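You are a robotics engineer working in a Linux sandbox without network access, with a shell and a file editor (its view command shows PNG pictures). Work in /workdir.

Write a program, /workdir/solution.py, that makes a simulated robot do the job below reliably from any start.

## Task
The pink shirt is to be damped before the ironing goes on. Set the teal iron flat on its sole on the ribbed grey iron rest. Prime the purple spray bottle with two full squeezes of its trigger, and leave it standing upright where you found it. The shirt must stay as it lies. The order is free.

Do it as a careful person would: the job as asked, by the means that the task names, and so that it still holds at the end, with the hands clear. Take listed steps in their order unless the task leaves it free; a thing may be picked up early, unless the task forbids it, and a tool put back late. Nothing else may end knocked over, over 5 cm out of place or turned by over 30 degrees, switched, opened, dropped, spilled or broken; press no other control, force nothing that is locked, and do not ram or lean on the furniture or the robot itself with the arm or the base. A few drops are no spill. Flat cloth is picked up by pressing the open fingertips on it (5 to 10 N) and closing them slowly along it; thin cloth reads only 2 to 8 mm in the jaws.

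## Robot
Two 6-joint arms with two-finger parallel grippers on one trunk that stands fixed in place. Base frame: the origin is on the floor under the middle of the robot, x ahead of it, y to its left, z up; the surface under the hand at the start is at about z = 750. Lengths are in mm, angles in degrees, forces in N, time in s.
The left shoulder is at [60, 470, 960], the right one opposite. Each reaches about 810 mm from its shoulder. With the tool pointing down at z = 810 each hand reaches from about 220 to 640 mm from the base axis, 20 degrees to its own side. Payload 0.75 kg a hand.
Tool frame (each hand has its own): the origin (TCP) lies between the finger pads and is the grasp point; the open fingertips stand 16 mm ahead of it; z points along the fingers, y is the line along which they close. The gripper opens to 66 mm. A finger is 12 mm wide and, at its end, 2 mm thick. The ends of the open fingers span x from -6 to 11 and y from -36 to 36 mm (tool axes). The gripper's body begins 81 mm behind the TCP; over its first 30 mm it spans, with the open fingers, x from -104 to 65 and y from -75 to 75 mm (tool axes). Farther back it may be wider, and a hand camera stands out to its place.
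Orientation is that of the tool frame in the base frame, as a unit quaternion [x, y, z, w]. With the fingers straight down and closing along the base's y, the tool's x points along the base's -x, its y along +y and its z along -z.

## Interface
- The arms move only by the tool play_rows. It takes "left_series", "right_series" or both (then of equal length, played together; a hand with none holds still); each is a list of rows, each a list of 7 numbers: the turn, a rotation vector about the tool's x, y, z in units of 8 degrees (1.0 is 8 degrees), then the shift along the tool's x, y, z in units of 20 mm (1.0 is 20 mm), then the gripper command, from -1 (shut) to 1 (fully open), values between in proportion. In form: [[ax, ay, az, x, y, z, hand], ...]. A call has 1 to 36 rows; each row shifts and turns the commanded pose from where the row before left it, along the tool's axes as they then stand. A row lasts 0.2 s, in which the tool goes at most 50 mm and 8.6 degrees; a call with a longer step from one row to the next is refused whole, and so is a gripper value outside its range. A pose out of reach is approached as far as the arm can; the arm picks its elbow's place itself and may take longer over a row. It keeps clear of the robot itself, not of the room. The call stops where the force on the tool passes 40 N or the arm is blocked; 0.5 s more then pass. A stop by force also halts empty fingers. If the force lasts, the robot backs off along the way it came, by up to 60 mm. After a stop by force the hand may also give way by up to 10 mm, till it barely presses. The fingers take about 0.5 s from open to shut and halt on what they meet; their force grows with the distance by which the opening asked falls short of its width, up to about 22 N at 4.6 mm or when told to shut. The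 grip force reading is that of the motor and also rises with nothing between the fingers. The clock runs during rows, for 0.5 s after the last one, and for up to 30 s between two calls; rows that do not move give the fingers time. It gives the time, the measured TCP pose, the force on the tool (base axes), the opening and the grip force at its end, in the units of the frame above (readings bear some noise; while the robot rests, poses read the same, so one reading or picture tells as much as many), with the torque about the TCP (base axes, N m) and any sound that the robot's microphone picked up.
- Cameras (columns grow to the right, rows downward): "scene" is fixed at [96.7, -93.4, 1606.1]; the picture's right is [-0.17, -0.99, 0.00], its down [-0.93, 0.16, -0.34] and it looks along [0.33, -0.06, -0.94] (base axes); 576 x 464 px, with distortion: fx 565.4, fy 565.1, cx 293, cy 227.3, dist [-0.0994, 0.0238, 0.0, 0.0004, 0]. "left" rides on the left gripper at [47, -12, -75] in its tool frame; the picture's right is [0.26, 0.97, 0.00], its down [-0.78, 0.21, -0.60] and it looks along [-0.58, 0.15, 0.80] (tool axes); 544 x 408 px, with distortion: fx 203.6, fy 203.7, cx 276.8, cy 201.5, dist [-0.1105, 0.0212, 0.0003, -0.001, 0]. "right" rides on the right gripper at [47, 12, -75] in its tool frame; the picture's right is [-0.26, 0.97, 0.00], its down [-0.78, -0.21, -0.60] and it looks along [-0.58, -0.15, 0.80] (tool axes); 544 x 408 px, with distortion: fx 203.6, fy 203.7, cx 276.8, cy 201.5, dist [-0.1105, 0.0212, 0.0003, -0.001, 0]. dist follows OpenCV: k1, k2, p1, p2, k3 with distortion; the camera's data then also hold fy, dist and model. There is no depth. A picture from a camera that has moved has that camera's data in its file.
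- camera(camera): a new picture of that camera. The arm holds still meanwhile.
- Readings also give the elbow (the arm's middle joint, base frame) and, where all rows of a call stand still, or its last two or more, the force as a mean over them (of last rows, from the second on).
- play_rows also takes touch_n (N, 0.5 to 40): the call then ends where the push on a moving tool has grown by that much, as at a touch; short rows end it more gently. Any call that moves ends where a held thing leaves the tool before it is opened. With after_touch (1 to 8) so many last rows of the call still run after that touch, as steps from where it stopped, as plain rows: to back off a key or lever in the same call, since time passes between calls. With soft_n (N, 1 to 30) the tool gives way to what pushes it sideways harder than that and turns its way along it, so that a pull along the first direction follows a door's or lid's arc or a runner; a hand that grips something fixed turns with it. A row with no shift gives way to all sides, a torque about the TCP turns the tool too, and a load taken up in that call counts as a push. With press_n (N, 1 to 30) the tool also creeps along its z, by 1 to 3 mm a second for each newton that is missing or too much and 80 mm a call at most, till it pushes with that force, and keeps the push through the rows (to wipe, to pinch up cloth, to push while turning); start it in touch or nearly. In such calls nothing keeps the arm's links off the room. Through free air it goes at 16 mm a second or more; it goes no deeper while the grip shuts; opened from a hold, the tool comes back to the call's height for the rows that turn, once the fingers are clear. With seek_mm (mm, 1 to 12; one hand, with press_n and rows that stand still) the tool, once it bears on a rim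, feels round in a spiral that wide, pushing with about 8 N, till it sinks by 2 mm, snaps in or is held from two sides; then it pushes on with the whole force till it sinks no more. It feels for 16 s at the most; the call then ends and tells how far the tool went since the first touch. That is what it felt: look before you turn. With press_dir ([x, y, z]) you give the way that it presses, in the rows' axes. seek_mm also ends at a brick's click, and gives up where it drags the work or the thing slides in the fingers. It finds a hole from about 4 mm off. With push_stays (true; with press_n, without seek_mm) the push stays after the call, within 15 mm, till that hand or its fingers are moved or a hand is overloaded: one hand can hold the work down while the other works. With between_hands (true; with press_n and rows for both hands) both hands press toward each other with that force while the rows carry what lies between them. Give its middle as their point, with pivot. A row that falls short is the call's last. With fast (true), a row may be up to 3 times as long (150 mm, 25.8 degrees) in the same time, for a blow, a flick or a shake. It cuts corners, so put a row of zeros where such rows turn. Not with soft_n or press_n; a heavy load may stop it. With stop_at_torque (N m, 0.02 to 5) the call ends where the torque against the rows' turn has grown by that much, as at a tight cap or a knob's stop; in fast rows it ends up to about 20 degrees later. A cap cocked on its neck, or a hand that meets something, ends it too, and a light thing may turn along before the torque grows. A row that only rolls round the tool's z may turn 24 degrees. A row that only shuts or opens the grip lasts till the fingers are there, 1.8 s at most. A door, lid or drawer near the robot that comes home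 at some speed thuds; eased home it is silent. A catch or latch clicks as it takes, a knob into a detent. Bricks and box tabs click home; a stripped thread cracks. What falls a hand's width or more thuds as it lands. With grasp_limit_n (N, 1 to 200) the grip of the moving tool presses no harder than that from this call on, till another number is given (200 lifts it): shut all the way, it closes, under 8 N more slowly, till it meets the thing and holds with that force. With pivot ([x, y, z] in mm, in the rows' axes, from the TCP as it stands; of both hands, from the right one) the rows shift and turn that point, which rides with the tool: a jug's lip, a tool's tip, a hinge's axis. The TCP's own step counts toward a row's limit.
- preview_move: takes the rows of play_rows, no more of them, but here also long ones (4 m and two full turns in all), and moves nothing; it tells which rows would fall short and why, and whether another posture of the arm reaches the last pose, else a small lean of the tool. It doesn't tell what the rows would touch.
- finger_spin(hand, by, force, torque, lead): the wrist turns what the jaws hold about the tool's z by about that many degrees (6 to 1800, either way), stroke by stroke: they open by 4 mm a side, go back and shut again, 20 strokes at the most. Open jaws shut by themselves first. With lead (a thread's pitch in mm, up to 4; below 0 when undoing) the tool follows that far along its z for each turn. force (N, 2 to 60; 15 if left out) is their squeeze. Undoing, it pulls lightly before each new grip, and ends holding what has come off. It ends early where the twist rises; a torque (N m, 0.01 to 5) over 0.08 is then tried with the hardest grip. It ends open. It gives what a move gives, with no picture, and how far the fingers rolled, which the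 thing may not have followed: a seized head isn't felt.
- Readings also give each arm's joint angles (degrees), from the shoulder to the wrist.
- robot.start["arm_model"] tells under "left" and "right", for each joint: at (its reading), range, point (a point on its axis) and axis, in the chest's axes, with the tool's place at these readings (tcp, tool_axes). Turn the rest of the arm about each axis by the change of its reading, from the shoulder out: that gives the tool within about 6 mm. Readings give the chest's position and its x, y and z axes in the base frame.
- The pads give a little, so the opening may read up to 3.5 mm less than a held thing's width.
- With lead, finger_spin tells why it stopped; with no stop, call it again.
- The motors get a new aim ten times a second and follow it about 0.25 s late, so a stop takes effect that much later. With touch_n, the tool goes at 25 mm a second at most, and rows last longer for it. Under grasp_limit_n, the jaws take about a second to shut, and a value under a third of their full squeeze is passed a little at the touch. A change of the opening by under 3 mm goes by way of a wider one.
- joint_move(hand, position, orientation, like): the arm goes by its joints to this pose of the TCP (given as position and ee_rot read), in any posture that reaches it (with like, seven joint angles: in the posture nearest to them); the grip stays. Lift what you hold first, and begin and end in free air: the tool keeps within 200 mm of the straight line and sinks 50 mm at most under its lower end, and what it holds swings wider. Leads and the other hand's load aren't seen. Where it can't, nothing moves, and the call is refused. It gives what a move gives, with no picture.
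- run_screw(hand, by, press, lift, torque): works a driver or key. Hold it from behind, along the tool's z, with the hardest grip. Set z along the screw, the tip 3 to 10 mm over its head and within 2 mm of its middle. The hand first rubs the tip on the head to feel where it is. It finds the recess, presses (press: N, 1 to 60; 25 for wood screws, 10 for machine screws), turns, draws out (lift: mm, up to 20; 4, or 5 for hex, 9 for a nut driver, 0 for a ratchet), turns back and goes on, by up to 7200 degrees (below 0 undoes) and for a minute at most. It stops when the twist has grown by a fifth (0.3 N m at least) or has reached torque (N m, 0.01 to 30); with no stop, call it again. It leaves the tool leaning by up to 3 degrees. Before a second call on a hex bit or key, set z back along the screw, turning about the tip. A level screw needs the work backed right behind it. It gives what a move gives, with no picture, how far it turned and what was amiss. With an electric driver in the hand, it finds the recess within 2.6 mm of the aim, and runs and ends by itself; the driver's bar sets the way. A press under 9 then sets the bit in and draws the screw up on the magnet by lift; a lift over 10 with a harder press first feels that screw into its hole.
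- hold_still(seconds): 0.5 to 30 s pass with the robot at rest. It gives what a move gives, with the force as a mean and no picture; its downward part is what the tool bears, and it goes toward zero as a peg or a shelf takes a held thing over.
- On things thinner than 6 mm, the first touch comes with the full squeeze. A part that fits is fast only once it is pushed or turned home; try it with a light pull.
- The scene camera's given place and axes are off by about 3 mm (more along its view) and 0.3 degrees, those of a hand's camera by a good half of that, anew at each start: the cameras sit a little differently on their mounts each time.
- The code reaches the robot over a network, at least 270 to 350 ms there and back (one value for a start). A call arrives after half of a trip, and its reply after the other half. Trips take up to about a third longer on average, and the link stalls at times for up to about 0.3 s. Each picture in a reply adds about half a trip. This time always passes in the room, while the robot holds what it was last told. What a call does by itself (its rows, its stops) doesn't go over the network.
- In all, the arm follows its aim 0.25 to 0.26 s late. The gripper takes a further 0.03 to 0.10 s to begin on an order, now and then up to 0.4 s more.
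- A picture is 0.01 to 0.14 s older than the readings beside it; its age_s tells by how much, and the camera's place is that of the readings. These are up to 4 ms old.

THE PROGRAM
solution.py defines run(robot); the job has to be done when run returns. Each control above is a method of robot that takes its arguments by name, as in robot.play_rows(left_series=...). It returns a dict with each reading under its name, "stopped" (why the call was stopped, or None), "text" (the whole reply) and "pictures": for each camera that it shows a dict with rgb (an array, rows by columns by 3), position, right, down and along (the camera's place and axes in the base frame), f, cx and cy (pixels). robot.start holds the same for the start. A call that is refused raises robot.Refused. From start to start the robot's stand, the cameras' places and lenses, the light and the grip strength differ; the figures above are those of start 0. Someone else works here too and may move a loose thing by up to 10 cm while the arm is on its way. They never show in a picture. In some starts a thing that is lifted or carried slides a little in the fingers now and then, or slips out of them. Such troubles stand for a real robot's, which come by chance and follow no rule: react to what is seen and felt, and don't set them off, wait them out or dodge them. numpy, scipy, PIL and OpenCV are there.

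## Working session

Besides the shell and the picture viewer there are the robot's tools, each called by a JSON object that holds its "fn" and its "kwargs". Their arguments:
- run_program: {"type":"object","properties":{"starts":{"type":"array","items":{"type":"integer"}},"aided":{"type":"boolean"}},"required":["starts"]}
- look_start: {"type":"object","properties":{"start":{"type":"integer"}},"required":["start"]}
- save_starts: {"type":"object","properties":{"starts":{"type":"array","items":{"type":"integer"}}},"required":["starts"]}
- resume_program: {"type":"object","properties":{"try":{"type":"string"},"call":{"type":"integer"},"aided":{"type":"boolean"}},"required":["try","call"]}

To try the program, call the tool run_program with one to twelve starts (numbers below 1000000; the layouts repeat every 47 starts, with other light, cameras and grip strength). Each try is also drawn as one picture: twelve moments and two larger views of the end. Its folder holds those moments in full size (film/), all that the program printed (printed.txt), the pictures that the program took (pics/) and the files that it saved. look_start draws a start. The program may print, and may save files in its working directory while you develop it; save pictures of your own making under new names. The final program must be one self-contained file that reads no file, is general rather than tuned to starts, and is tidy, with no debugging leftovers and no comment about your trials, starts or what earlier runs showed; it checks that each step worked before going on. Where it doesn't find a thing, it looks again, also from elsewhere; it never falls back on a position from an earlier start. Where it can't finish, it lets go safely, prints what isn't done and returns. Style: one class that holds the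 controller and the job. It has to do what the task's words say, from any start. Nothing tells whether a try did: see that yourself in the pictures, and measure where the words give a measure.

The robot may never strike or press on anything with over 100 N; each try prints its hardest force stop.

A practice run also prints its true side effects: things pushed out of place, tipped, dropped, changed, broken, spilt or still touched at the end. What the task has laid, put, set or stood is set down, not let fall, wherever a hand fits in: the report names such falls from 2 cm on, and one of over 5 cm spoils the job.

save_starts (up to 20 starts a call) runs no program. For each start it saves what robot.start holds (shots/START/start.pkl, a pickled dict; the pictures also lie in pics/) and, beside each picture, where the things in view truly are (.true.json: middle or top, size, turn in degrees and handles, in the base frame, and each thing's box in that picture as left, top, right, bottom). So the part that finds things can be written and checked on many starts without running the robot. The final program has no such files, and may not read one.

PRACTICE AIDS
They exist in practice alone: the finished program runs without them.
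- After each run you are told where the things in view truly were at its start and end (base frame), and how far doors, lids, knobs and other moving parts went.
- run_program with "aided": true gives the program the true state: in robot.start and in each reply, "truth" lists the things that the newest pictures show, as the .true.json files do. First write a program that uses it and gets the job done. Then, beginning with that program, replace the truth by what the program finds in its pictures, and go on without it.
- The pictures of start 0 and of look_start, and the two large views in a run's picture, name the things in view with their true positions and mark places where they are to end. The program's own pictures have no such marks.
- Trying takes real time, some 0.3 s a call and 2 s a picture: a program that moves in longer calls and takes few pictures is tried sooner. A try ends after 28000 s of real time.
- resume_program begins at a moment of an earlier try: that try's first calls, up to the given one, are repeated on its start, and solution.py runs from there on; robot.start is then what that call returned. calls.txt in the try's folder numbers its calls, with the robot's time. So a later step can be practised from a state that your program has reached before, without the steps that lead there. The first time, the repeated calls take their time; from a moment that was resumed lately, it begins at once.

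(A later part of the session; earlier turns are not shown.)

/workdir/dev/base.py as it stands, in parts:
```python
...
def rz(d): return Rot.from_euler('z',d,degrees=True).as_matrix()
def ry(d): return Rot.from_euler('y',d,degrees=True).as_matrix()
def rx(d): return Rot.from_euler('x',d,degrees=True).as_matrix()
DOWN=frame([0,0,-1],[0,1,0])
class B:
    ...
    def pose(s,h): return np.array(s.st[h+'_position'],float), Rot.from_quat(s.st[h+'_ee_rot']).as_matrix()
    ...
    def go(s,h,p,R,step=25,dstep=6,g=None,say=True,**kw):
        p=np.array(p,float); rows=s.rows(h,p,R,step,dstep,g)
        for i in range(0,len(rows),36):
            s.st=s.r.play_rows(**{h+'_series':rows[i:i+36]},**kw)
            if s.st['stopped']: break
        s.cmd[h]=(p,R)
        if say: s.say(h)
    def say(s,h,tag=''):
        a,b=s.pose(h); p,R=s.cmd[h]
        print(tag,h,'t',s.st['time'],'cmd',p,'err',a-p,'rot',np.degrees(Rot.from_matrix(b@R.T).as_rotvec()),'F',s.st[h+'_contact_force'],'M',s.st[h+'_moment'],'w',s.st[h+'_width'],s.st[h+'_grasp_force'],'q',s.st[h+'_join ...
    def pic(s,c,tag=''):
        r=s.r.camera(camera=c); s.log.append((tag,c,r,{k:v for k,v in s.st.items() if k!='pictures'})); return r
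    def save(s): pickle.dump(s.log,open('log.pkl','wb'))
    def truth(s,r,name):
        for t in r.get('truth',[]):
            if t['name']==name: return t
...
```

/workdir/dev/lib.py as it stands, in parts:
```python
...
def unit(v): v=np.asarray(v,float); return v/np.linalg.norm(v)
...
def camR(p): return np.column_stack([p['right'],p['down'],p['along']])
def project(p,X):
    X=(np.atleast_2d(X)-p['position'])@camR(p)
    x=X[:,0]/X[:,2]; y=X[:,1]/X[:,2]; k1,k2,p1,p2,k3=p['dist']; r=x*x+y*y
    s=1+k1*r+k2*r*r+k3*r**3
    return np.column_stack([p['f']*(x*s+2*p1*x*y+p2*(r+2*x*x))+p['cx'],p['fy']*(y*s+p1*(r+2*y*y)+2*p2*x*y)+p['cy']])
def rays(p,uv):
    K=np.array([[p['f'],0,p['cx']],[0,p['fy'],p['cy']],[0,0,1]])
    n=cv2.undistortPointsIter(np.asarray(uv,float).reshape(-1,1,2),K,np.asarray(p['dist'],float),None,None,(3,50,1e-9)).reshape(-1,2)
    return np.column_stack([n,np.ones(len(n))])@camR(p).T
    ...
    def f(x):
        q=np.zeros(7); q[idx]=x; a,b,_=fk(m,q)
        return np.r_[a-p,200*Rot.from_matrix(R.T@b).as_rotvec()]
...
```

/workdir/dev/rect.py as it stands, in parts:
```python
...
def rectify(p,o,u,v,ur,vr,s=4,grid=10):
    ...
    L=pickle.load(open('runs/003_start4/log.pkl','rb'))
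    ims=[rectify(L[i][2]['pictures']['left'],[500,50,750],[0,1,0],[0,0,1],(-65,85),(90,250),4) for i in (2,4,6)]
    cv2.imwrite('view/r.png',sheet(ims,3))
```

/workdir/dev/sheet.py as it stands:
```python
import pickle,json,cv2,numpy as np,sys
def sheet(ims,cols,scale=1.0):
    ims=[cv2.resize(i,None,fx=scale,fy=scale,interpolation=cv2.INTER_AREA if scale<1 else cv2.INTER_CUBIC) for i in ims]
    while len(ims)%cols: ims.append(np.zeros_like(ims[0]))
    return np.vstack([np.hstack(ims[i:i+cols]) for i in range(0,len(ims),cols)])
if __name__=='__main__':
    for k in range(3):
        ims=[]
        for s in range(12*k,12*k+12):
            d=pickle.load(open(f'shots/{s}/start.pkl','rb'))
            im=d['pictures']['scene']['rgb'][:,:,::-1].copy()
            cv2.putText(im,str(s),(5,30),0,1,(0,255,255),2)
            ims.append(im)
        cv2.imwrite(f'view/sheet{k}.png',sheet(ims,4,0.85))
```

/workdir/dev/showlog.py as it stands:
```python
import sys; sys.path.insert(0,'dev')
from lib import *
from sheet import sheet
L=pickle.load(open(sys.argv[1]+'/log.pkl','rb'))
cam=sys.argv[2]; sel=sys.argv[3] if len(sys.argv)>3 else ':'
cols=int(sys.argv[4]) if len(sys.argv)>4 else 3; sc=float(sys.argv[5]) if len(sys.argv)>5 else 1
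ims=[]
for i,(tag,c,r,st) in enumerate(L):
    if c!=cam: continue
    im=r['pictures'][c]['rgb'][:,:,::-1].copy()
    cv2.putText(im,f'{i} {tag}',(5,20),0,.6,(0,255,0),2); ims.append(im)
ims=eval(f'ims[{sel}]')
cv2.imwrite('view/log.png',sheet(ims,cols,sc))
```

View /workdir/view/r.png

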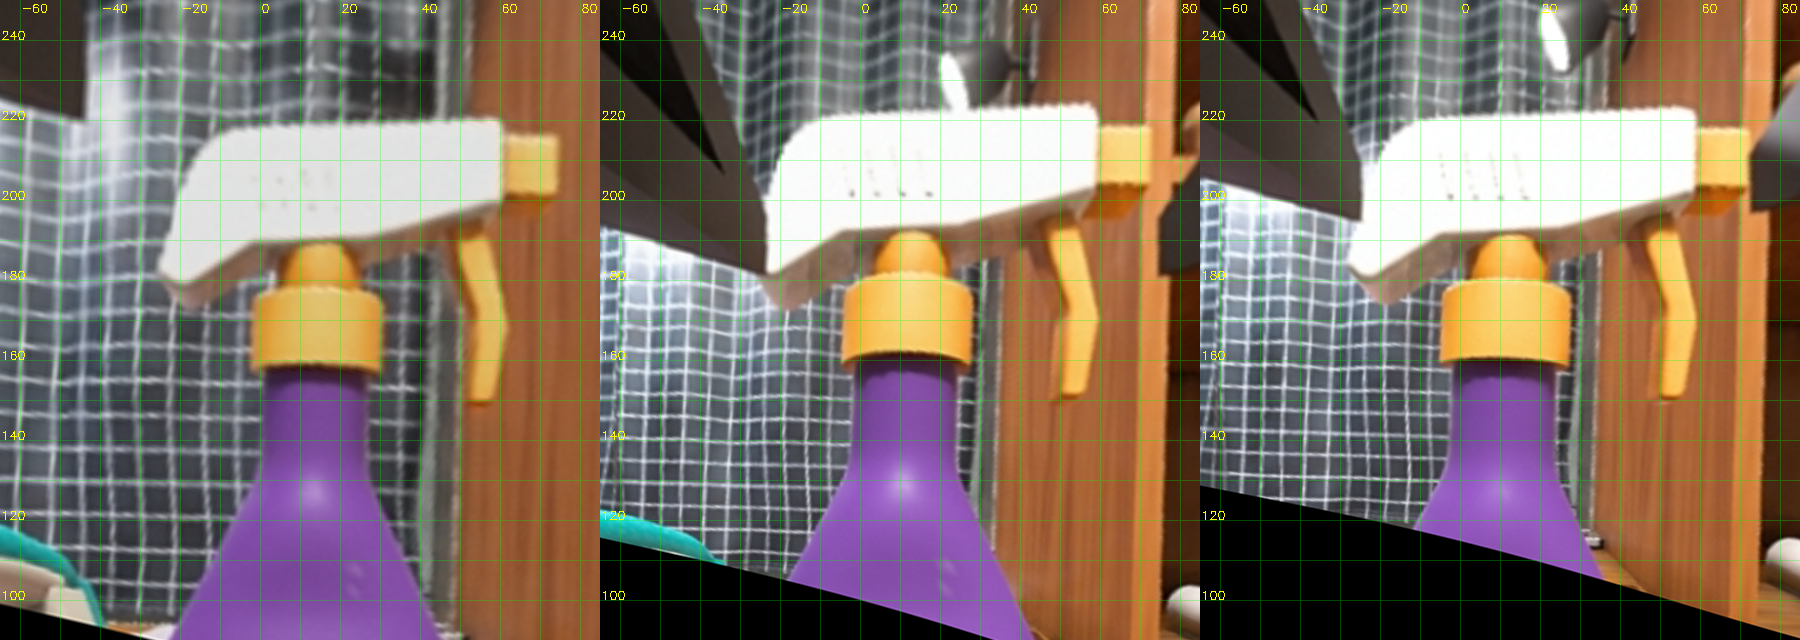

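```bash
cd /workdir; cat > dev/ba.py <<'E'
import sys; sys.path.insert(0,'dev')
from lib import *
from scipy.optimize import least_squares
from scipy.sparse import lil_matrix
L=pickle.load(open('runs/004_start6/log.pkl','rb'))
V=[(t,c,r['pictures'][c]) for t,c,r,st in L if c!='scene']
masks={}
for c in ('left','right'):
    g=np.array([cv2.cvtColor(p['rgb'],cv2.COLOR_RGB2GRAY) for t,cc,p in V if cc==c])
    m=(np.percentile(g,85,axis=0)<(95 if c=='left' else 70)).astype(np.uint8); m[:120]=0
    m=cv2.dilate(cv2.morphologyEx(m,cv2.MORPH_OPEN,np.ones((3,3))),np.ones((15,15))); masks[c]=1-m
sift=cv2.SIFT_create(contrastThreshold=0.008,edgeThreshold=12,enable_precise_upscale=True)
F=[]
for t,c,p in V:
    g=cv2.createCLAHE(2,(4,4)).apply(cv2.cvtColor(p['rgb'],cv2.COLOR_RGB2GRAY))
    k,d=sift.detectAndCompute(g,masks[c]); d=np.sqrt(d/d.sum(1,keepdims=True))
    uv=np.array([x.pt for x in k]); r=rays(p,uv)@camR(p)
    F.append((uv,d,r))
print([len(f[0]) for f in F])
bf=cv2.BFMatcher()
par={}
def find(a):
    while par.setdefault(a,a)!=a: a=par[a]
    return a
for i in range(len(V)):
    for j in range(i):
        m=bf.knnMatch(F[i][1],F[j][1],k=2); m=[a for a,b in m if a.distance<.75*b.distance]
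        if len(m)<10: continue
        a=np.array([x.queryIdx for x in m]); b=np.array([x.trainIdx for x in m])
        ri=F[i][2][a]@camR(V[i][2]).T; rj=F[j][2][b]@camR(V[j][2]).T
        ri/=np.linalg.norm(ri,axis=1)[:,None]; rj/=np.linalg.norm(rj,axis=1)[:,None]
        n=np.cross(unit(V[i][2]['position']-V[j][2]['position']+1e-3),ri); ok=np.abs((n*rj).sum(1))<(.07 if V[i][1]==V[j][1] else .15)
        a,b=a[ok],b[ok]
        if len(a)<12: continue
        E,inl=cv2.findEssentialMat(F[i][2][a][:,:2],F[j][2][b][:,:2],np.eye(3),cv2.RANSAC,.999,.8/203)
        if inl is None or inl.sum()<12: continue
        for x,y in zip(a[inl.ravel()>0],b[inl.ravel()>0]): par[find((i,x))]=find((j,y))
T={}
for k in list(par): T.setdefault(find(k),[]).append(k)
T=[t for t in T.values() if len(t)>=3 and len({i for i,_ in t})==len(t)]
print(len(T),np.bincount([i for t in T for i,_ in t]))
C0=np.array([p['position'] for _,_,p in V]); R0=np.array([camR(p) for _,_,p in V])
# inverse depth from first view
def tri(t,C,R):
    A=np.zeros((3,3)); b=np.zeros(3)
    for i,k in t:
        d=unit(R[i]@F[i][2][k]); P=np.eye(3)-np.outer(d,d); A+=P; b+=P@C[i]
    X=np.linalg.solve(A+1e-9*np.eye(3),b); i,k=t[0]; z=((X-C[i])@R[i])[2]
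    return [*F[i][2][k][:2],1000/z if z>80 else .5]
x=np.r_[np.zeros(6*len(V)),np.ravel([tri(t,C0,R0) for t in T])]
ov=np.array([i for t in T for i,_ in t]); op=np.array([n for n,t in enumerate(T) for _ in t]); o0=np.array([t[0][0] for t in T for _ in t]); ob=np.array([F[i][2][k][:2] for t in T for i,k in t])
def poses(x):
    c=x[:6*len(V)].reshape(-1,6); return C0+c[:,:3],Rot.from_rotvec(c[:,3:],degrees=True).as_matrix()@R0,c
W=np.ones(len(ov))
def res(x):
    C,R,c=poses(x); P=x[6*len(V):].reshape(-1,3)[op]
    d=np.einsum('nij,nj->ni',R0[o0],np.c_[P[:,:2],np.ones(len(P))])+(C0[o0]-C[ov])*P[:,2:]/1000
    d=np.einsum('nji,nj->ni',R[ov],d)
    e=(d[:,:2]/d[:,2:]-ob)*203/.4*W[:,None]
    dc=np.diff(c,axis=0)*np.array([V[i][1]==V[i+1][1] for i in range(len(V)-1)])[:,None]
    return np.r_[e.ravel(),(c/[10,10,10,3,3,3]).ravel(),(dc/[4,4,4,1.5,1.5,1.5]).ravel()]
import scipy.sparse as sp, scipy.sparse.linalg as spl
nv=6*len(V); no=len(ov)
for it in range(25):
    r=res(x); e=np.linalg.norm(r[:2*no].reshape(-1,2),axis=1)/W; s=max(1.5,20*.7**it); W=1/np.sqrt(1+(e/s)**2)**(1 if it<12 else 2); r=res(x)
    rows=[];cols=[];vals=[]
    for k in range(6):
        y=x.copy(); y[k:nv:6]+=1e-4; rows.append(np.arange(2*no)); cols.append(np.repeat(ov*6+k,2)); vals.append(((res(y)-r)/1e-4)[:2*no])
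    for k in range(3):
        y=x.copy(); y[nv+k::3]+=1e-6; rows.append(np.arange(2*no)); cols.append(np.repeat(nv+op*3+k,2)); vals.append(((res(y)-r)/1e-6)[:2*no])
    J=sp.csr_matrix((np.concatenate(vals),(np.concatenate(rows),np.concatenate(cols))),shape=(2*no,len(x)))
    if it==0:
        Jp=np.zeros((len(r)-2*no,nv))
        for k in range(nv):
            y=x.copy(); y[k]+=1e-3; Jp[:,k]=((res(y)-r)/1e-3)[2*no:]
        Jp=sp.hstack([sp.csr_matrix(Jp),sp.csr_matrix((len(Jp),len(x)-nv))])
    J=sp.vstack([J,Jp]).tocsc(); H=J.T@J
    x=x-spl.spsolve((H+sp.diags(np.r_[np.zeros(nv),np.tile([1,1,.05],len(T))]+1e-6*H.diagonal())).tocsc(),J.T@r)
print(np.percentile(e*.4,[50,75,90]))
C,R,c=poses(x)
for v,cc in zip(V,c): print(v[0],cc)
P=x[nv:].reshape(-1,3); f0=np.array([t[0][0] for t in T])
X=C0[f0]+np.einsum('nij,nj->ni',R0[f0],np.c_[P[:,:2],np.ones(len(P))])*1000/P[:,2:]
good=np.array([e[op==n].max()<2.5 for n in range(len(T))])
pickle.dump((V,C,R,X[good]),open('dev/ba.pkl','wb'))
t=X[good]; t=t[(abs(t[:,2]-750)<30)&(t[:,0]>250)&(t[:,0]<1000)&(abs(t[:,1])<450)]; print(len(t)); print(np.percentile(t[:,2],[10,25,50,75,90]))
E
time python3 dev/ba.py
```

```text
[1744, 1390, 1361, 1416, 1451, 1932, 1650, 2516, 3039, 3428, 3413, 2664, 1202, 3364, 3210, 3897, 3909, 3737, 3363, 1395, 2285, 3123, 3066, 1904, 2245, 3131, 2994, 2610, 2459, 2240, 2579, 2133, 2507, 3575]
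2941 [ 150  127  183  182  135   95  140  188  326  464  426  305   76 1020  908  999 1031  947 1036   44   98  285  290   15   61  202  312  430  356  220  336
  250  389  318]
[0.1 0.2 0.8]
i240_65 [ 1.6  0.5 -0.2 -0.7  0.3  1.1]
i270_70 [ 0.7  1.   0.1 -0.6  0.5  1.1]
i270_50 [ 1.1  0.4  1.2 -0.5  0.5  1.5]
i270_35 [ 1.7  0.2  1.  -0.2  0.3  1.7]
i270_22 [ 2.1 -0.1  1.1  0.1  0.   1.8]
i245_22 [ 2.8  0.4  0.8  0.4 -0.5  1.7]
i245_40 [ 1.6  1.   0.8 -0.3  0.2  1.7]
i215_40 [ 2.  -1.9  0.3 -0.8 -0.   0.8]
i200_50 [ 2.1 -2.2  1.2 -0.7  0.   0.7]
i180_55 [ 2.3 -2.1  1.1 -0.7  0.1  0.6]
i180_70 [ 2.2 -1.8  0.1 -0.7  0.3  0.8]
i215_60 [ 2.2 -0.9 -0.5 -0.7  0.3  1. ]
i290_45 [ 0.6  0.8  0.5 -0.5  0.5  1.5]
g25_15_120 [ 2.5 -1.4 -1.1 -0.7  0.2  1.2]
g25_15_70 [ 2.4 -1.  -1.1 -0.7  0.3  1.2]
g25_30_120 [ 2.4 -1.9 -0.6 -0.9  0.2  0.9]
g25_30_70 [ 2.5 -1.3 -1.2 -0.9  0.1  0.9]
g25_30_40 [ 2.2 -1.2 -0.3 -0.9  0.2  0.9]
g25_15_120 [ 2.4 -1.3 -1.  -0.7  0.3  1.2]
r270_70 [ 0.1 -0.8 -0.2 -0.6  0.5  1.3]
r225_60 [ 2.2 -1.  -0.8 -0.7  0.4  1.2]
r180_70 [ 3.2 -2.9 -0.4 -0.8  0.3  0.9]
r180_45 [ 3.1 -3.7  1.1 -0.6 -0.3  0.7]
b90_55 [ 2.   1.3 -1.2  1.1 -3.1 -4.4]
b110_50 [ 1.5  2.6 -1.4  2.  -3.5 -4.7]
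b140_50 [ 0.1  3.6 -1.5  2.9 -3.3 -4.6]
b170_40 [-2.9  4.9 -0.7  3.7 -2.6 -4.2]
b180_15 [-6.7  2.7  1.1  4.4 -2.  -3.1]
b180_-5 [-8.1  0.   1.   4.6 -1.7 -1.9]
b150_0 [-6.4 -0.8 -1.1  4.  -3.5 -2.7]
b180_-5 [-8.1 -0.1  1.4  4.7 -1.7 -1.9]
b180_-20 [-9.5 -1.   0.8  4.5 -1.5 -1.1]
b180_15 [-6.1  2.8  1.   4.3 -1.9 -3.3]
b160_50 [-1.9  5.  -1.3  3.  -2.7 -4.2]
185
[743.4 745.9 748.4 754.5 762.3]
real	0m45.674s
user	1m4.499s
sys	0m1.136s
```

```bash
cd /workdir; cat > dev/r2.py <<'E'
import sys; sys.path.insert(0,'dev')
from rect import *
V,C,R,X=pickle.load(open('dev/ba.pkl','rb'))
P={}
for (t,c,p),a,b in zip(V,C,R):
    P[t]=dict(p,position=a,right=b[:,0],down=b[:,1],along=b[:,2])
RI=rz(178.5)@ry(-6.3); OI=np.array([460,-107,817])-59*RI[:,2]
if __name__=='__main__':
    ims=[rectify(P[t],OI,RI[:,0],RI[:,2],(-170,140),(-40,140),3) for t in ('i270_22','i270_35','i270_50','i245_22')]
    ims+=[rectify(P[t],[360,-230,760],[0,1,0],[1,0,0],(-155,155),(-90,90),3) for t in ('r180_70','r225_60')]
    cv2.imwrite('view/r.png',sheet(ims,2))
E
python3 dev/r2.py
```

```text
(no output)
```

View /workdir/view/r.png

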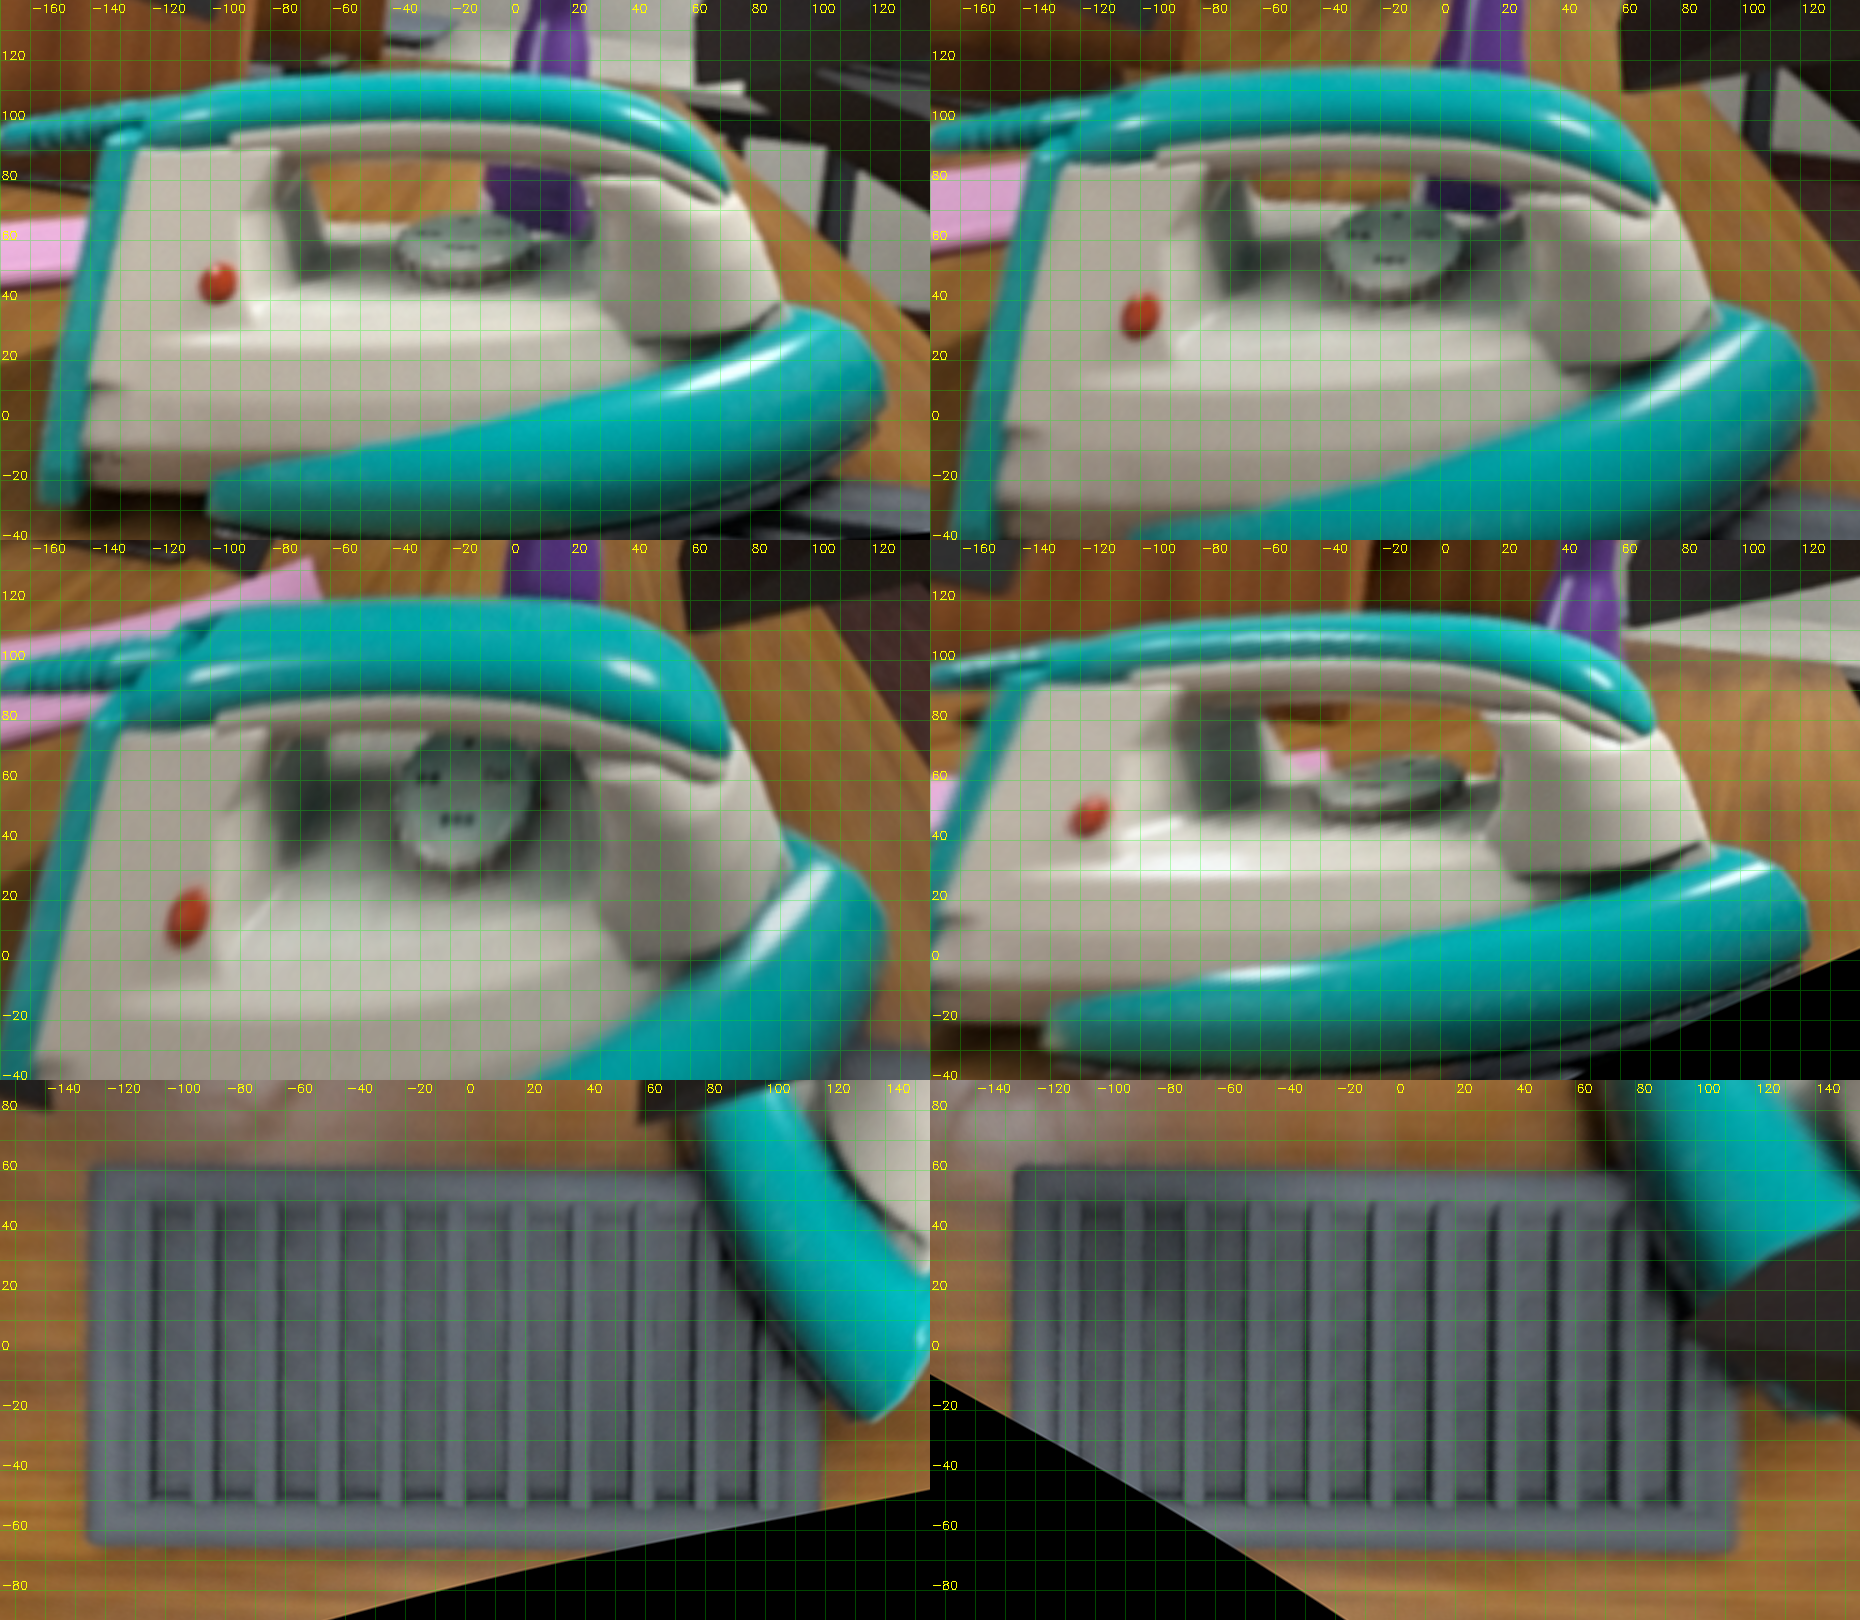

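```bash
cd /workdir; cat >> dev/base.py <<'E'
def servo(b,h,p,R,n=4,tol=1.5):
    for i in range(n):
        a,Q=b.pose(h); c,C=b.cmd[h]
        if np.linalg.norm(p-a)<tol: break
        b.go(h,c+(p-a),R@Q.T@C,say=False)
    b.say(h,'servo')
def tr(b,tag,cam='scene'):
    r=b.pic(cam,tag)
    for t in r.get('truth',[]):
        if t['name'] in('iron','silicone iron rest','linen spray'): print('   ',tag,t['name'],t['centre'],t['yaw'],t['tilt'],t['foot_top_z'],t.get('handles'))
        if t['name'] in('heat dial','linen spray trigger'): print('   ',tag,t['name'],t['axis'],t['pivot'],t['now'])
    return r
E
cat > dev/e3.py <<'E'
def run(robot):
    b=B(robot); M=robot.start['arm_model']
    I=np.array(b.truth(robot.start,'iron')['centre']); rest=np.array(b.truth(robot.start,'silicone iron rest')['centre'])
    b.go('left',[300,380,1080],DOWN); b.go('right',[300,-400,1080],DOWN)
    RI=rz(178.5)@ry(-6.3); OI=I-59*RI[:,2]
    G=OI+RI@[-15,0,101]+[0,-5,0]; R=rx(22)@ry(-8)@DOWN
    b.go('right',G-R[:,2]*110,R); b.go('right',G-R[:,2]*50,R); servo(b,'right',G-R[:,2]*50,R); b.pic('right','pre')
    b.go('right',b.cmd['right'][0]+R[:,2]*50,b.cmd['right'][1],step=10); servo(b,'right',G,R); b.pic('right','at')
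    b.st=robot.hold_still(seconds=.5); b.say('right','still')
    for g in (0.2,-1,-1): b.go('right',*b.cmd['right'],g=g)
    b.pic('right','shut'); tr(b,'shut')
    for k in range(5):
        b.go('right',b.cmd['right'][0]+[0,0,10],b.cmd['right'][1],step=4); tr(b,f'lift{k}')
    b.pic('right','lifted')
    b.st=robot.hold_still(seconds=3); b.say('right','still'); tr(b,'held')
    c,C=b.cmd['right']
    goal=rest+[0,-38,0]; d=(goal-G)*[1,1,0]
    b.go('right',c+d*[.3,.6,0],C,step=10); tr(b,'m1')
    b.go('right',c+d*[.7,1,0],rz(-45)@C,step=10,dstep=4); tr(b,'m2'); b.pic('right','m2')
    b.go('right',c+d,rz(-88.5)@C,step=10,dstep=4); tr(b,'m3'); b.pic('right','m3')
    for k in range(6):
        b.go('right',b.cmd['right'][0]-[0,0,8],b.cmd['right'][1],step=3); tr(b,f'low{k}')
    b.go('right',*b.cmd['right'],g=.3);b.go('right',*b.cmd['right'],g=1); tr(b,'open'); b.pic('right','open')
    c,C=b.cmd['right']; b.go('right',c-C[:,2]*90,C); b.go('right',[300,-400,1080],DOWN); tr(b,'end')
    b.save()
E
cat dev/base.py dev/e3.py > solution.py
```

```text
(no output)
```

{"fn": "run_program", "kwargs": {"starts": [6], "aided": true}}

```text
start 6: the program ran to its end; ended at 68 s after 54 calls; force stops 0; side effects: none; picture: runs/005_start6/film.png
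truly, at the start (base frame, mm): iron middle [460.0, -107.0, 817.0], turned 179.0 degrees; silicone iron rest middle [360.0, -230.0, 755.0], turned -90.0 degrees; linen spray trigger middle [450.0, 39.0, 930.0], turned to -0.0 degrees (shut 0.0, open 20.0); linen spray middle [450.0, 8.0, 862.0], turned -90.0 degrees; heat dial middle [475.0, -107.0, 817.0], turned to 0.0 degrees (shut 0.0, open 270.0); cord guard middle [602.0, -110.0, 842.0], turned to -10.0 degrees (shut -10.0, open 100.0); iron plug middle [310.0, -520.0, 755.0], turned 0.0 degrees; socket switch middle [382.0, -513.0, 752.0], turned to 12.0 degrees (shut -12.0, open 12.0)
truly, at the end (base frame, mm): iron middle [358.0, -244.0, 820.0], turned 94.0 degrees; silicone iron rest middle [360.0, -231.0, 755.0], turned -90.0 degrees; linen spray trigger middle [450.0, 39.0, 930.0], turned to -0.0 degrees (shut 0.0, open 20.0); cord guard middle [368.0, -383.0, 861.0], turned to -8.5 degrees (shut -10.0, open 100.0); heat dial middle [359.0, -259.0, 822.0], turned to 0.0 degrees (shut 0.0, open 270.0); iron plug middle [310.0, -520.0, 755.0], turned 0.0 degrees; socket switch middle [382.0, -513.0, 752.0], turned to 12.0 degrees (shut -12.0, open 12.0)
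truly, parts that move: linen spray trigger turns from 0 (shut) to 20 (open) degrees: -0 at the start, -0 to -0 on the way, -0 at the end; heat dial turns from 0 (shut) to 270 (open) degrees: 0 at the start, 0 to 0 on the way, 0 at the end; cord guard turns from -10 (shut) to 100 (open) degrees: -10 at the start, -10 to -7 on the way, -8.5 at the end; socket switch turns from -12 (shut) to 12 (open) degrees: 12 at the start, 12 to 12 on the way, 12 at the end
.9] err [-1.1  2.9  4.5] rot [ 0.3 -0.4 -0.1] F [-0.7, 2.7, 3.0] M [-0.38, 0.2, -0.23] w 30.2 29.2 q [46.2, 7.5, 0.0, 123.9, -32.6, 42.7, 159.4] None []
    low4 iron [359.0, -248.0, 826.0] 94.0 4 [757.0, 895.0] [[363.0, -278.0, 869.0]]
    low4 silicone iron rest [360.0, -230.0, 755.0] -90.0 0 [750.0, 761.0] None
    low4 linen spray trigger [-1.0, 0.0, 0.0] [450.0, 35.0, 953.0] -0.0
    low4 heat dial [0.05, -0.06, 1.0] [360.0, -262.0, 823.0] 0.0
    low4 linen spray [450.0, 8.0, 862.0] -90.0 0 [750.0, 975.0] None
 right t 57.2 cmd [ 361.5 -265.   855.9] err [-0.2  7.7  9.8] rot [ 1.1 -1.   0.4] F [-2.2, 5.3, 11.2] M [-0.42, 0.12, -0.25] w 30.2 29.1 q [46.6, 8.0, 0.0, 124.0, -33.5, 41.2, 160.5] None []
    low5 iron [360.0, -244.0, 823.0] 93.0 3 [760.0, 886.0] [[363.0, -273.0, 867.0]]
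    low5 silicone iron rest [360.0, -230.0, 755.0] -90.0 0 [750.0, 761.0] None
    low5 linen spray trigger [-1.0, 0.0, 0.0] [450.0, 35.0, 953.0] -0.0
    low5 heat dial [0.04, -0.01, 1.0] [361.0, -259.0, 820.0] -0.0
    low5 linen spray [450.0, 8.0, 862.0] -90.0 0 [750.0, 975.0] None
 right t 59.7 cmd [ 361.5 -265.   855.9] err [-1.1  8.3  9.4] rot [ 1.1 -1.   0.4] F [-1.3, -2.6, -1.6] M [0.3, -0.09, 0.09] w 43.1 0.0 q [46.8, 8.1, 0.0, 124.0, -33.6, 41.3, 160.7] None []
 right t 60.9 cmd [ 361.5 -265.   855.9] err [-0.4  8.1  9.7] rot [ 1.1 -1.3  0.2] F [-0.4, 0.3, 0.6] M [0.12, 0.06, -0.05] w 66.0 0.1 q [46.8, 8.1, 0.0, 124.0, -34.0, 41.3, 161.3] None []
    open iron [358.0, -244.0, 820.0] 94.0 0 [761.0, 879.0] [[360.0, -272.0, 865.0]]
    open silicone iron rest [360.0, -231.0, 755.0] -90.0 0 [750.0, 761.0] None
    open linen spray trigger [-1.0, 0.0, 0.0] [450.0, 35.0, 953.0] -0.0
    open heat dial [0.0, 0.0, 1.0] [359.0, -259.0, 818.0] 0.0
    open linen spray [450.0, 8.0, 862.0] -90.0 0 [750.0, 975.0] None
 right t 63.5 cmd [ 327.3 -252.9  938.3] err [-0.9 -0.9 -6.2] rot [-0.6  0.1 -0.1] F [1.1, -0.9, -9.7] M [0.3, -0.24, 0.15] w 66.0 0.1 q [52.0, -2.0, 0.0, 121.4, -27.5, 56.4, 156.3] None []
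 right t 67.5 cmd [ 300. -400. 1080.] err [-2.3  0.9 -2.6] rot [ 0.3 -0.2 -0.3] F [-4.0, -0.1, -8.0] M [0.06, -0.43, -0.06] w 66.0 0.1 q [16.3, -21.1, 0.0, 108.1, 0.4, 92.7, 16.6] None []
    end iron [358.0, -244.0, 820.0] 94.0 0 [761.0, 879.0] [[360.0, -272.0, 865.0]]
    end silicone iron rest [360.0, -231.0, 755.0] -90.0 0 [750.0, 761.0] None
    end linen spray trigger [-1.0, 0.0, 0.0] [450.0, 35.0, 953.0] -0.0
    end heat dial [0.0, 0.0, 1.0] [359.0, -259.0, 818.0] 0.0
```

```bash
cd /workdir; grep -v -e linen -e silicone runs/005_start6/printed.txt | sed 's/ q \[.*//' | cut -c1-170;  python3 dev/showlog.py runs/005_start6 right : 4 0.8
```

```text
 left t 3.6 cmd [ 300.  380. 1080.] err [ 2.6  0.  -1. ] rot [-0.6  0.3  0.2] F [12.2, -4.9, 5.7] M [-0.08, -0.42, 0.04] w 65.8 0.1
 right t 5.8 cmd [ 300. -400. 1080.] err [ 1.6  1.9 -2.9] rot [ 0.5  0.  -0.1] F [10.2, 3.9, 3.8] M [0.08, -0.45, -0.03] w 65.9 0.0
 right t 9.2 cmd [ 464.2 -153.3  958.1] err [-1.6 -3.4  2.1] rot [-0.4  0.3  0.1] F [-11.2, -8.5, -1.5] M [-0.34, 0.32, 0.16] w 65.9 0.1
 right t 10.7 cmd [ 472.6 -131.1  903. ] err [-1.5 -3.   3.2] rot [-0.3  0.3 -0.2] F [-11.2, -9.1, 1.4] M [-0.32, 0.34, 0.13] w 65.9 0.0
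servo right t 11.7 cmd [ 474.  -128.   899.8] err [-1.6 -2.5  2.1] rot [-0.3  0.3 -0.2] F [-11.1, -10.0, 1.0] M [-0.27, 0.32, 0.12] w 65.9 0.0
 right t 14.0 cmd [ 481.  -109.5  853.9] err [-1.2 -3.3  2. ] rot [-0.4  0.3 -0.4] F [-11.9, -9.1, 3.6] M [-0.29, 0.36, 0.16] w 65.9 0.1
servo right t 14.0 cmd [ 481.  -109.5  853.9] err [-1.2 -3.3  2. ] rot [-0.4  0.3 -0.4] F [-11.9, -9.1, 3.6] M [-0.29, 0.36, 0.16] w 65.9 0.1
still right t 15.8 cmd [ 481.  -109.5  853.9] err [-0.9 -2.9  2. ] rot [-0.4  0.3 -0.4] F [-9.8, -7.6, 2.7] M [-0.23, 0.33, 0.13] w 65.9 0.0
 right t 17.1 cmd [ 481.  -109.5  853.9] err [ 0.  -1.   2.7] rot [ 0.2 -0.1  0.1] F [-2.5, -2.6, 4.1] M [-0.3, 0.32, 0.19] w 39.8 0.1
 right t 18.3 cmd [ 481.  -109.5  853.9] err [-0.4  0.7  2.8] rot [ 0.2 -0.  -0.4] F [-3.4, -1.6, 2.8] M [-0.05, 0.08, -0.18] w 30.3 28.8
 right t 19.3 cmd [ 481.  -109.5  853.9] err [-0.4  0.8  2.8] rot [ 0.2 -0.  -0.4] F [-4.1, -3.3, 3.4] M [-0.02, 0.08, -0.23] w 30.3 29.3
    shut iron [460.0, -110.0, 817.0] -178.0 6 [745.0, 888.0] [[492.0, -109.0, 858.0]]
    shut heat dial [0.11, 0.0, 0.99] [474.0, -109.0, 813.0] 0.0
 right t 21.7 cmd [ 481.  -109.5  863.9] err [-1.4 -0.7 -7. ] rot [-0.3  0.6 -0.5] F [-7.9, -5.3, -5.6] M [0.43, -0.28, -0.3] w 30.3 29.4
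    lift0 iron [459.0, -111.0, 817.0] -179.0 6 [746.0, 888.0] [[491.0, -111.0, 859.0]]
    lift0 heat dial [0.1, 0.0, 1.0] [474.0, -111.0, 813.0] 0.0
 right t 23.6 cmd [ 481.  -109.5  873.9] err [ -3.8  -2.7 -16.5] rot [-1.1  1.3 -0.2] F [-7.6, -5.6, -9.6] M [0.36, -0.3, -0.25] w 30.3 29.2
    lift1 iron [457.0, -114.0, 817.0] -179.0 6 [746.0, 888.0] [[489.0, -113.0, 859.0]]
    lift1 heat dial [0.1, 0.01, 1.0] [472.0, -113.0, 813.0] -0.0
 right t 25.5 cmd [ 481.  -109.5  883.9] err [ -6.   -4.9 -25.7] rot [-1.9  2.2  0.1] F [-5.9, -4.2, -14.7] M [0.31, -0.32, -0.19] w 30.3 29.6
    lift2 iron [455.0, -116.0, 819.0] -178.0 6 [745.0, 892.0] [[487.0, -115.0, 860.0]]
    lift2 heat dial [0.11, 0.02, 0.99] [469.0, -116.0, 815.0] 0.0
 right t 27.5 cmd [ 481.  -109.5  893.9] err [ -6.9  -5.5 -33. ] rot [-2.4  2.8  0.2] F [-0.9, -1.6, -16.5] M [0.32, -0.28, -0.14] w 30.1 29.4
    lift3 iron [453.0, -118.0, 821.0] -178.0 7 [747.0, 896.0] [[486.0, -115.0, 863.0]]
    lift3 heat dial [0.12, 0.03, 0.99] [468.0, -117.0, 817.0] 0.0
 right t 29.4 cmd [ 481.  -109.5  903.9] err [ -6.7  -5.4 -37.2] rot [-2.7  3.   0.1] F [2.0, 0.4, -19.4] M [0.32, -0.33, -0.16] w 30.1 29.0
    lift4 iron [453.0, -118.0, 827.0] -178.0 7 [752.0, 903.0] [[487.0, -115.0, 868.0]]
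still right t 34.2 cmd [ 481.  -109.5  903.9] err [ -5.8  -4.4 -34.1] rot [-2.5  2.8  0.1] F [5.9, 3.4, -17.3] M [0.27, -0.24, -0.12] w 30.1 28.9
    held iron [454.0, -117.0, 830.0] -178.0 7 [755.0, 905.0] [[487.0, -115.0, 871.0]]
 right t 37.5 cmd [ 445.1 -202.8  903.9] err [ -5.3  -0.3 -23.4] rot [-1.6  2.6  0.4] F [18.2, 10.0, -11.9] M [-0.17, 0.34, 0.22] w 30.1 28.7
    m1 iron [419.0, -205.0, 840.0] -178.0 7 [767.0, 914.0] [[452.0, -204.0, 882.0]]
    m1 heat dial [0.12, 0.01, 0.99] [433.0, -205.0, 836.0] 0.0
 right t 41.3 cmd [ 397.3 -265.   903.9] err [ -2.8  -1.6 -14.7] rot [-1.   2.3 -0.1] F [14.4, 8.2, -12.5] M [-0.06, 0.3, -0.06] w 30.2 28.7
    m2 iron [381.0, -261.0, 845.0] 137.0 6 [775.0, 916.0] [[406.0, -278.0, 889.0]]
    m2 heat dial [0.11, 0.04, 0.99] [392.0, -271.0, 842.0] 0.0
 right t 45.3 cmd [ 361.5 -265.   903.9] err [-3.6 -1.7 -4.2] rot [-0.1  0.5  0.1] F [-6.6, -8.4, -9.4] M [0.51, -0.17, 0.21] w 30.1 29.2
    m3 iron [355.0, -252.0, 858.0] 95.0 6 [786.0, 929.0] [[360.0, -283.0, 901.0]]
    m3 heat dial [0.06, -0.07, 1.0] [356.0, -267.0, 854.0] -0.0
 right t 47.6 cmd [ 361.5 -265.   895.9] err [-1.7 -0.1  1.1] rot [ 0.   0.1 -0.2] F [-0.7, -1.0, -0.4] M [-0.29, 0.18, -0.15] w 30.1 28.7
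    low0 iron [358.0, -250.0, 855.0] 94.0 6 [784.0, 927.0] [[362.0, -282.0, 898.0]]
    low0 heat dial [0.06, -0.08, 1.0] [359.0, -265.0, 851.0] 0.0
 right t 49.6 cmd [ 361.5 -265.   887.9] err [-1.6  0.4  1.9] rot [ 0.1 -0.  -0.3] F [0.8, 0.7, -0.4] M [-0.3, 0.21, -0.18] w 30.1 28.6
    low1 iron [358.0, -250.0, 848.0] 94.0 6 [776.0, 919.0] [[362.0, -281.0, 890.0]]
    low1 heat dial [0.05, -0.08, 1.0] [359.0, -264.0, 844.0] 0.0
 right t 51.5 cmd [ 361.5 -265.   879.9] err [-1.   0.8  2.5] rot [ 0.1 -0.2 -0.1] F [1.6, 0.9, -0.7] M [-0.32, 0.19, -0.15] w 30.1 29.1
    low2 iron [358.0, -249.0, 840.0] 95.0 5 [769.0, 911.0] [[363.0, -281.0, 883.0]]
    low2 heat dial [0.05, -0.08, 1.0] [359.0, -264.0, 837.0] 0.0
 right t 53.4 cmd [ 361.5 -265.   871.9] err [-0.8  1.1  2.3] rot [ 0.1 -0.2 -0.1] F [2.2, 1.7, 0.6] M [-0.3, 0.15, -0.18] w 30.1 29.2
    low3 iron [358.0, -249.0, 832.0] 95.0 5 [761.0, 904.0] [[363.0, -280.0, 875.0]]
    low3 heat dial [0.05, -0.08, 1.0] [359.0, -263.0, 829.0] 0.0
 right t 55.3 cmd [ 361.5 -265.   863.9] err [-1.1  2.9  4.5] rot [ 0.3 -0.4 -0.1] F [-0.7, 2.7, 3.0] M [-0.38, 0.2, -0.23] w 30.2 29.2
    low4 iron [359.0, -248.0, 826.0] 94.0 4 [757.0, 895.0] [[363.0, -278.0, 869.0]]
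    low4 heat dial [0.05, -0.06, 1.0] [360.0, -262.0, 823.0] 0.0
 right t 57.2 cmd [ 361.5 -265.   855.9] err [-0.2  7.7  9.8] rot [ 1.1 -1.   0.4] F [-2.2, 5.3, 11.2] M [-0.42, 0.12, -0.25] w 30.2 29.1
    low5 iron [360.0, -244.0, 823.0] 93.0 3 [760.0, 886.0] [[363.0, -273.0, 867.0]]
    low5 heat dial [0.04, -0.01, 1.0] [361.0, -259.0, 820.0] -0.0
 right t 59.7 cmd [ 361.5 -265.   855.9] err [-1.1  8.3  9.4] rot [ 1.1 -1.   0.4] F [-1.3, -2.6, -1.6] M [0.3, -0.09, 0.09] w 43.1 0.0
 right t 60.9 cmd [ 361.5 -265.   855.9] err [-0.4  8.1  9.7] rot [ 1.1 -1.3  0.2] F [-0.4, 0.3, 0.6] M [0.12, 0.06, -0.05] w 66.0 0.1
    open iron [358.0, -244.0, 820.0] 94.0 0 [761.0, 879.0] [[360.0, -272.0, 865.0]]
    open heat dial [0.0, 0.0, 1.0] [359.0, -259.0, 818.0] 0.0
 right t 63.5 cmd [ 327.3 -252.9  938.3] err [-0.9 -0.9 -6.2] rot [-0.6  0.1 -0.1] F [1.1, -0.9, -9.7] M [0.3, -0.24, 0.15] w 66.0 0.1
 right t 67.5 cmd [ 300. -400. 1080.] err [-2.3  0.9 -2.6] rot [ 0.3 -0.2 -0.3] F [-4.0, -0.1, -8.0] M [0.06, -0.43, -0.06] w 66.0 0.1
    end iron [358.0, -244.0, 820.0] 94.0 0 [761.0, 879.0] [[360.0, -272.0, 865.0]]
    end heat dial [0.0, 0.0, 1.0] [359.0, -259.0, 818.0] 0.0
```

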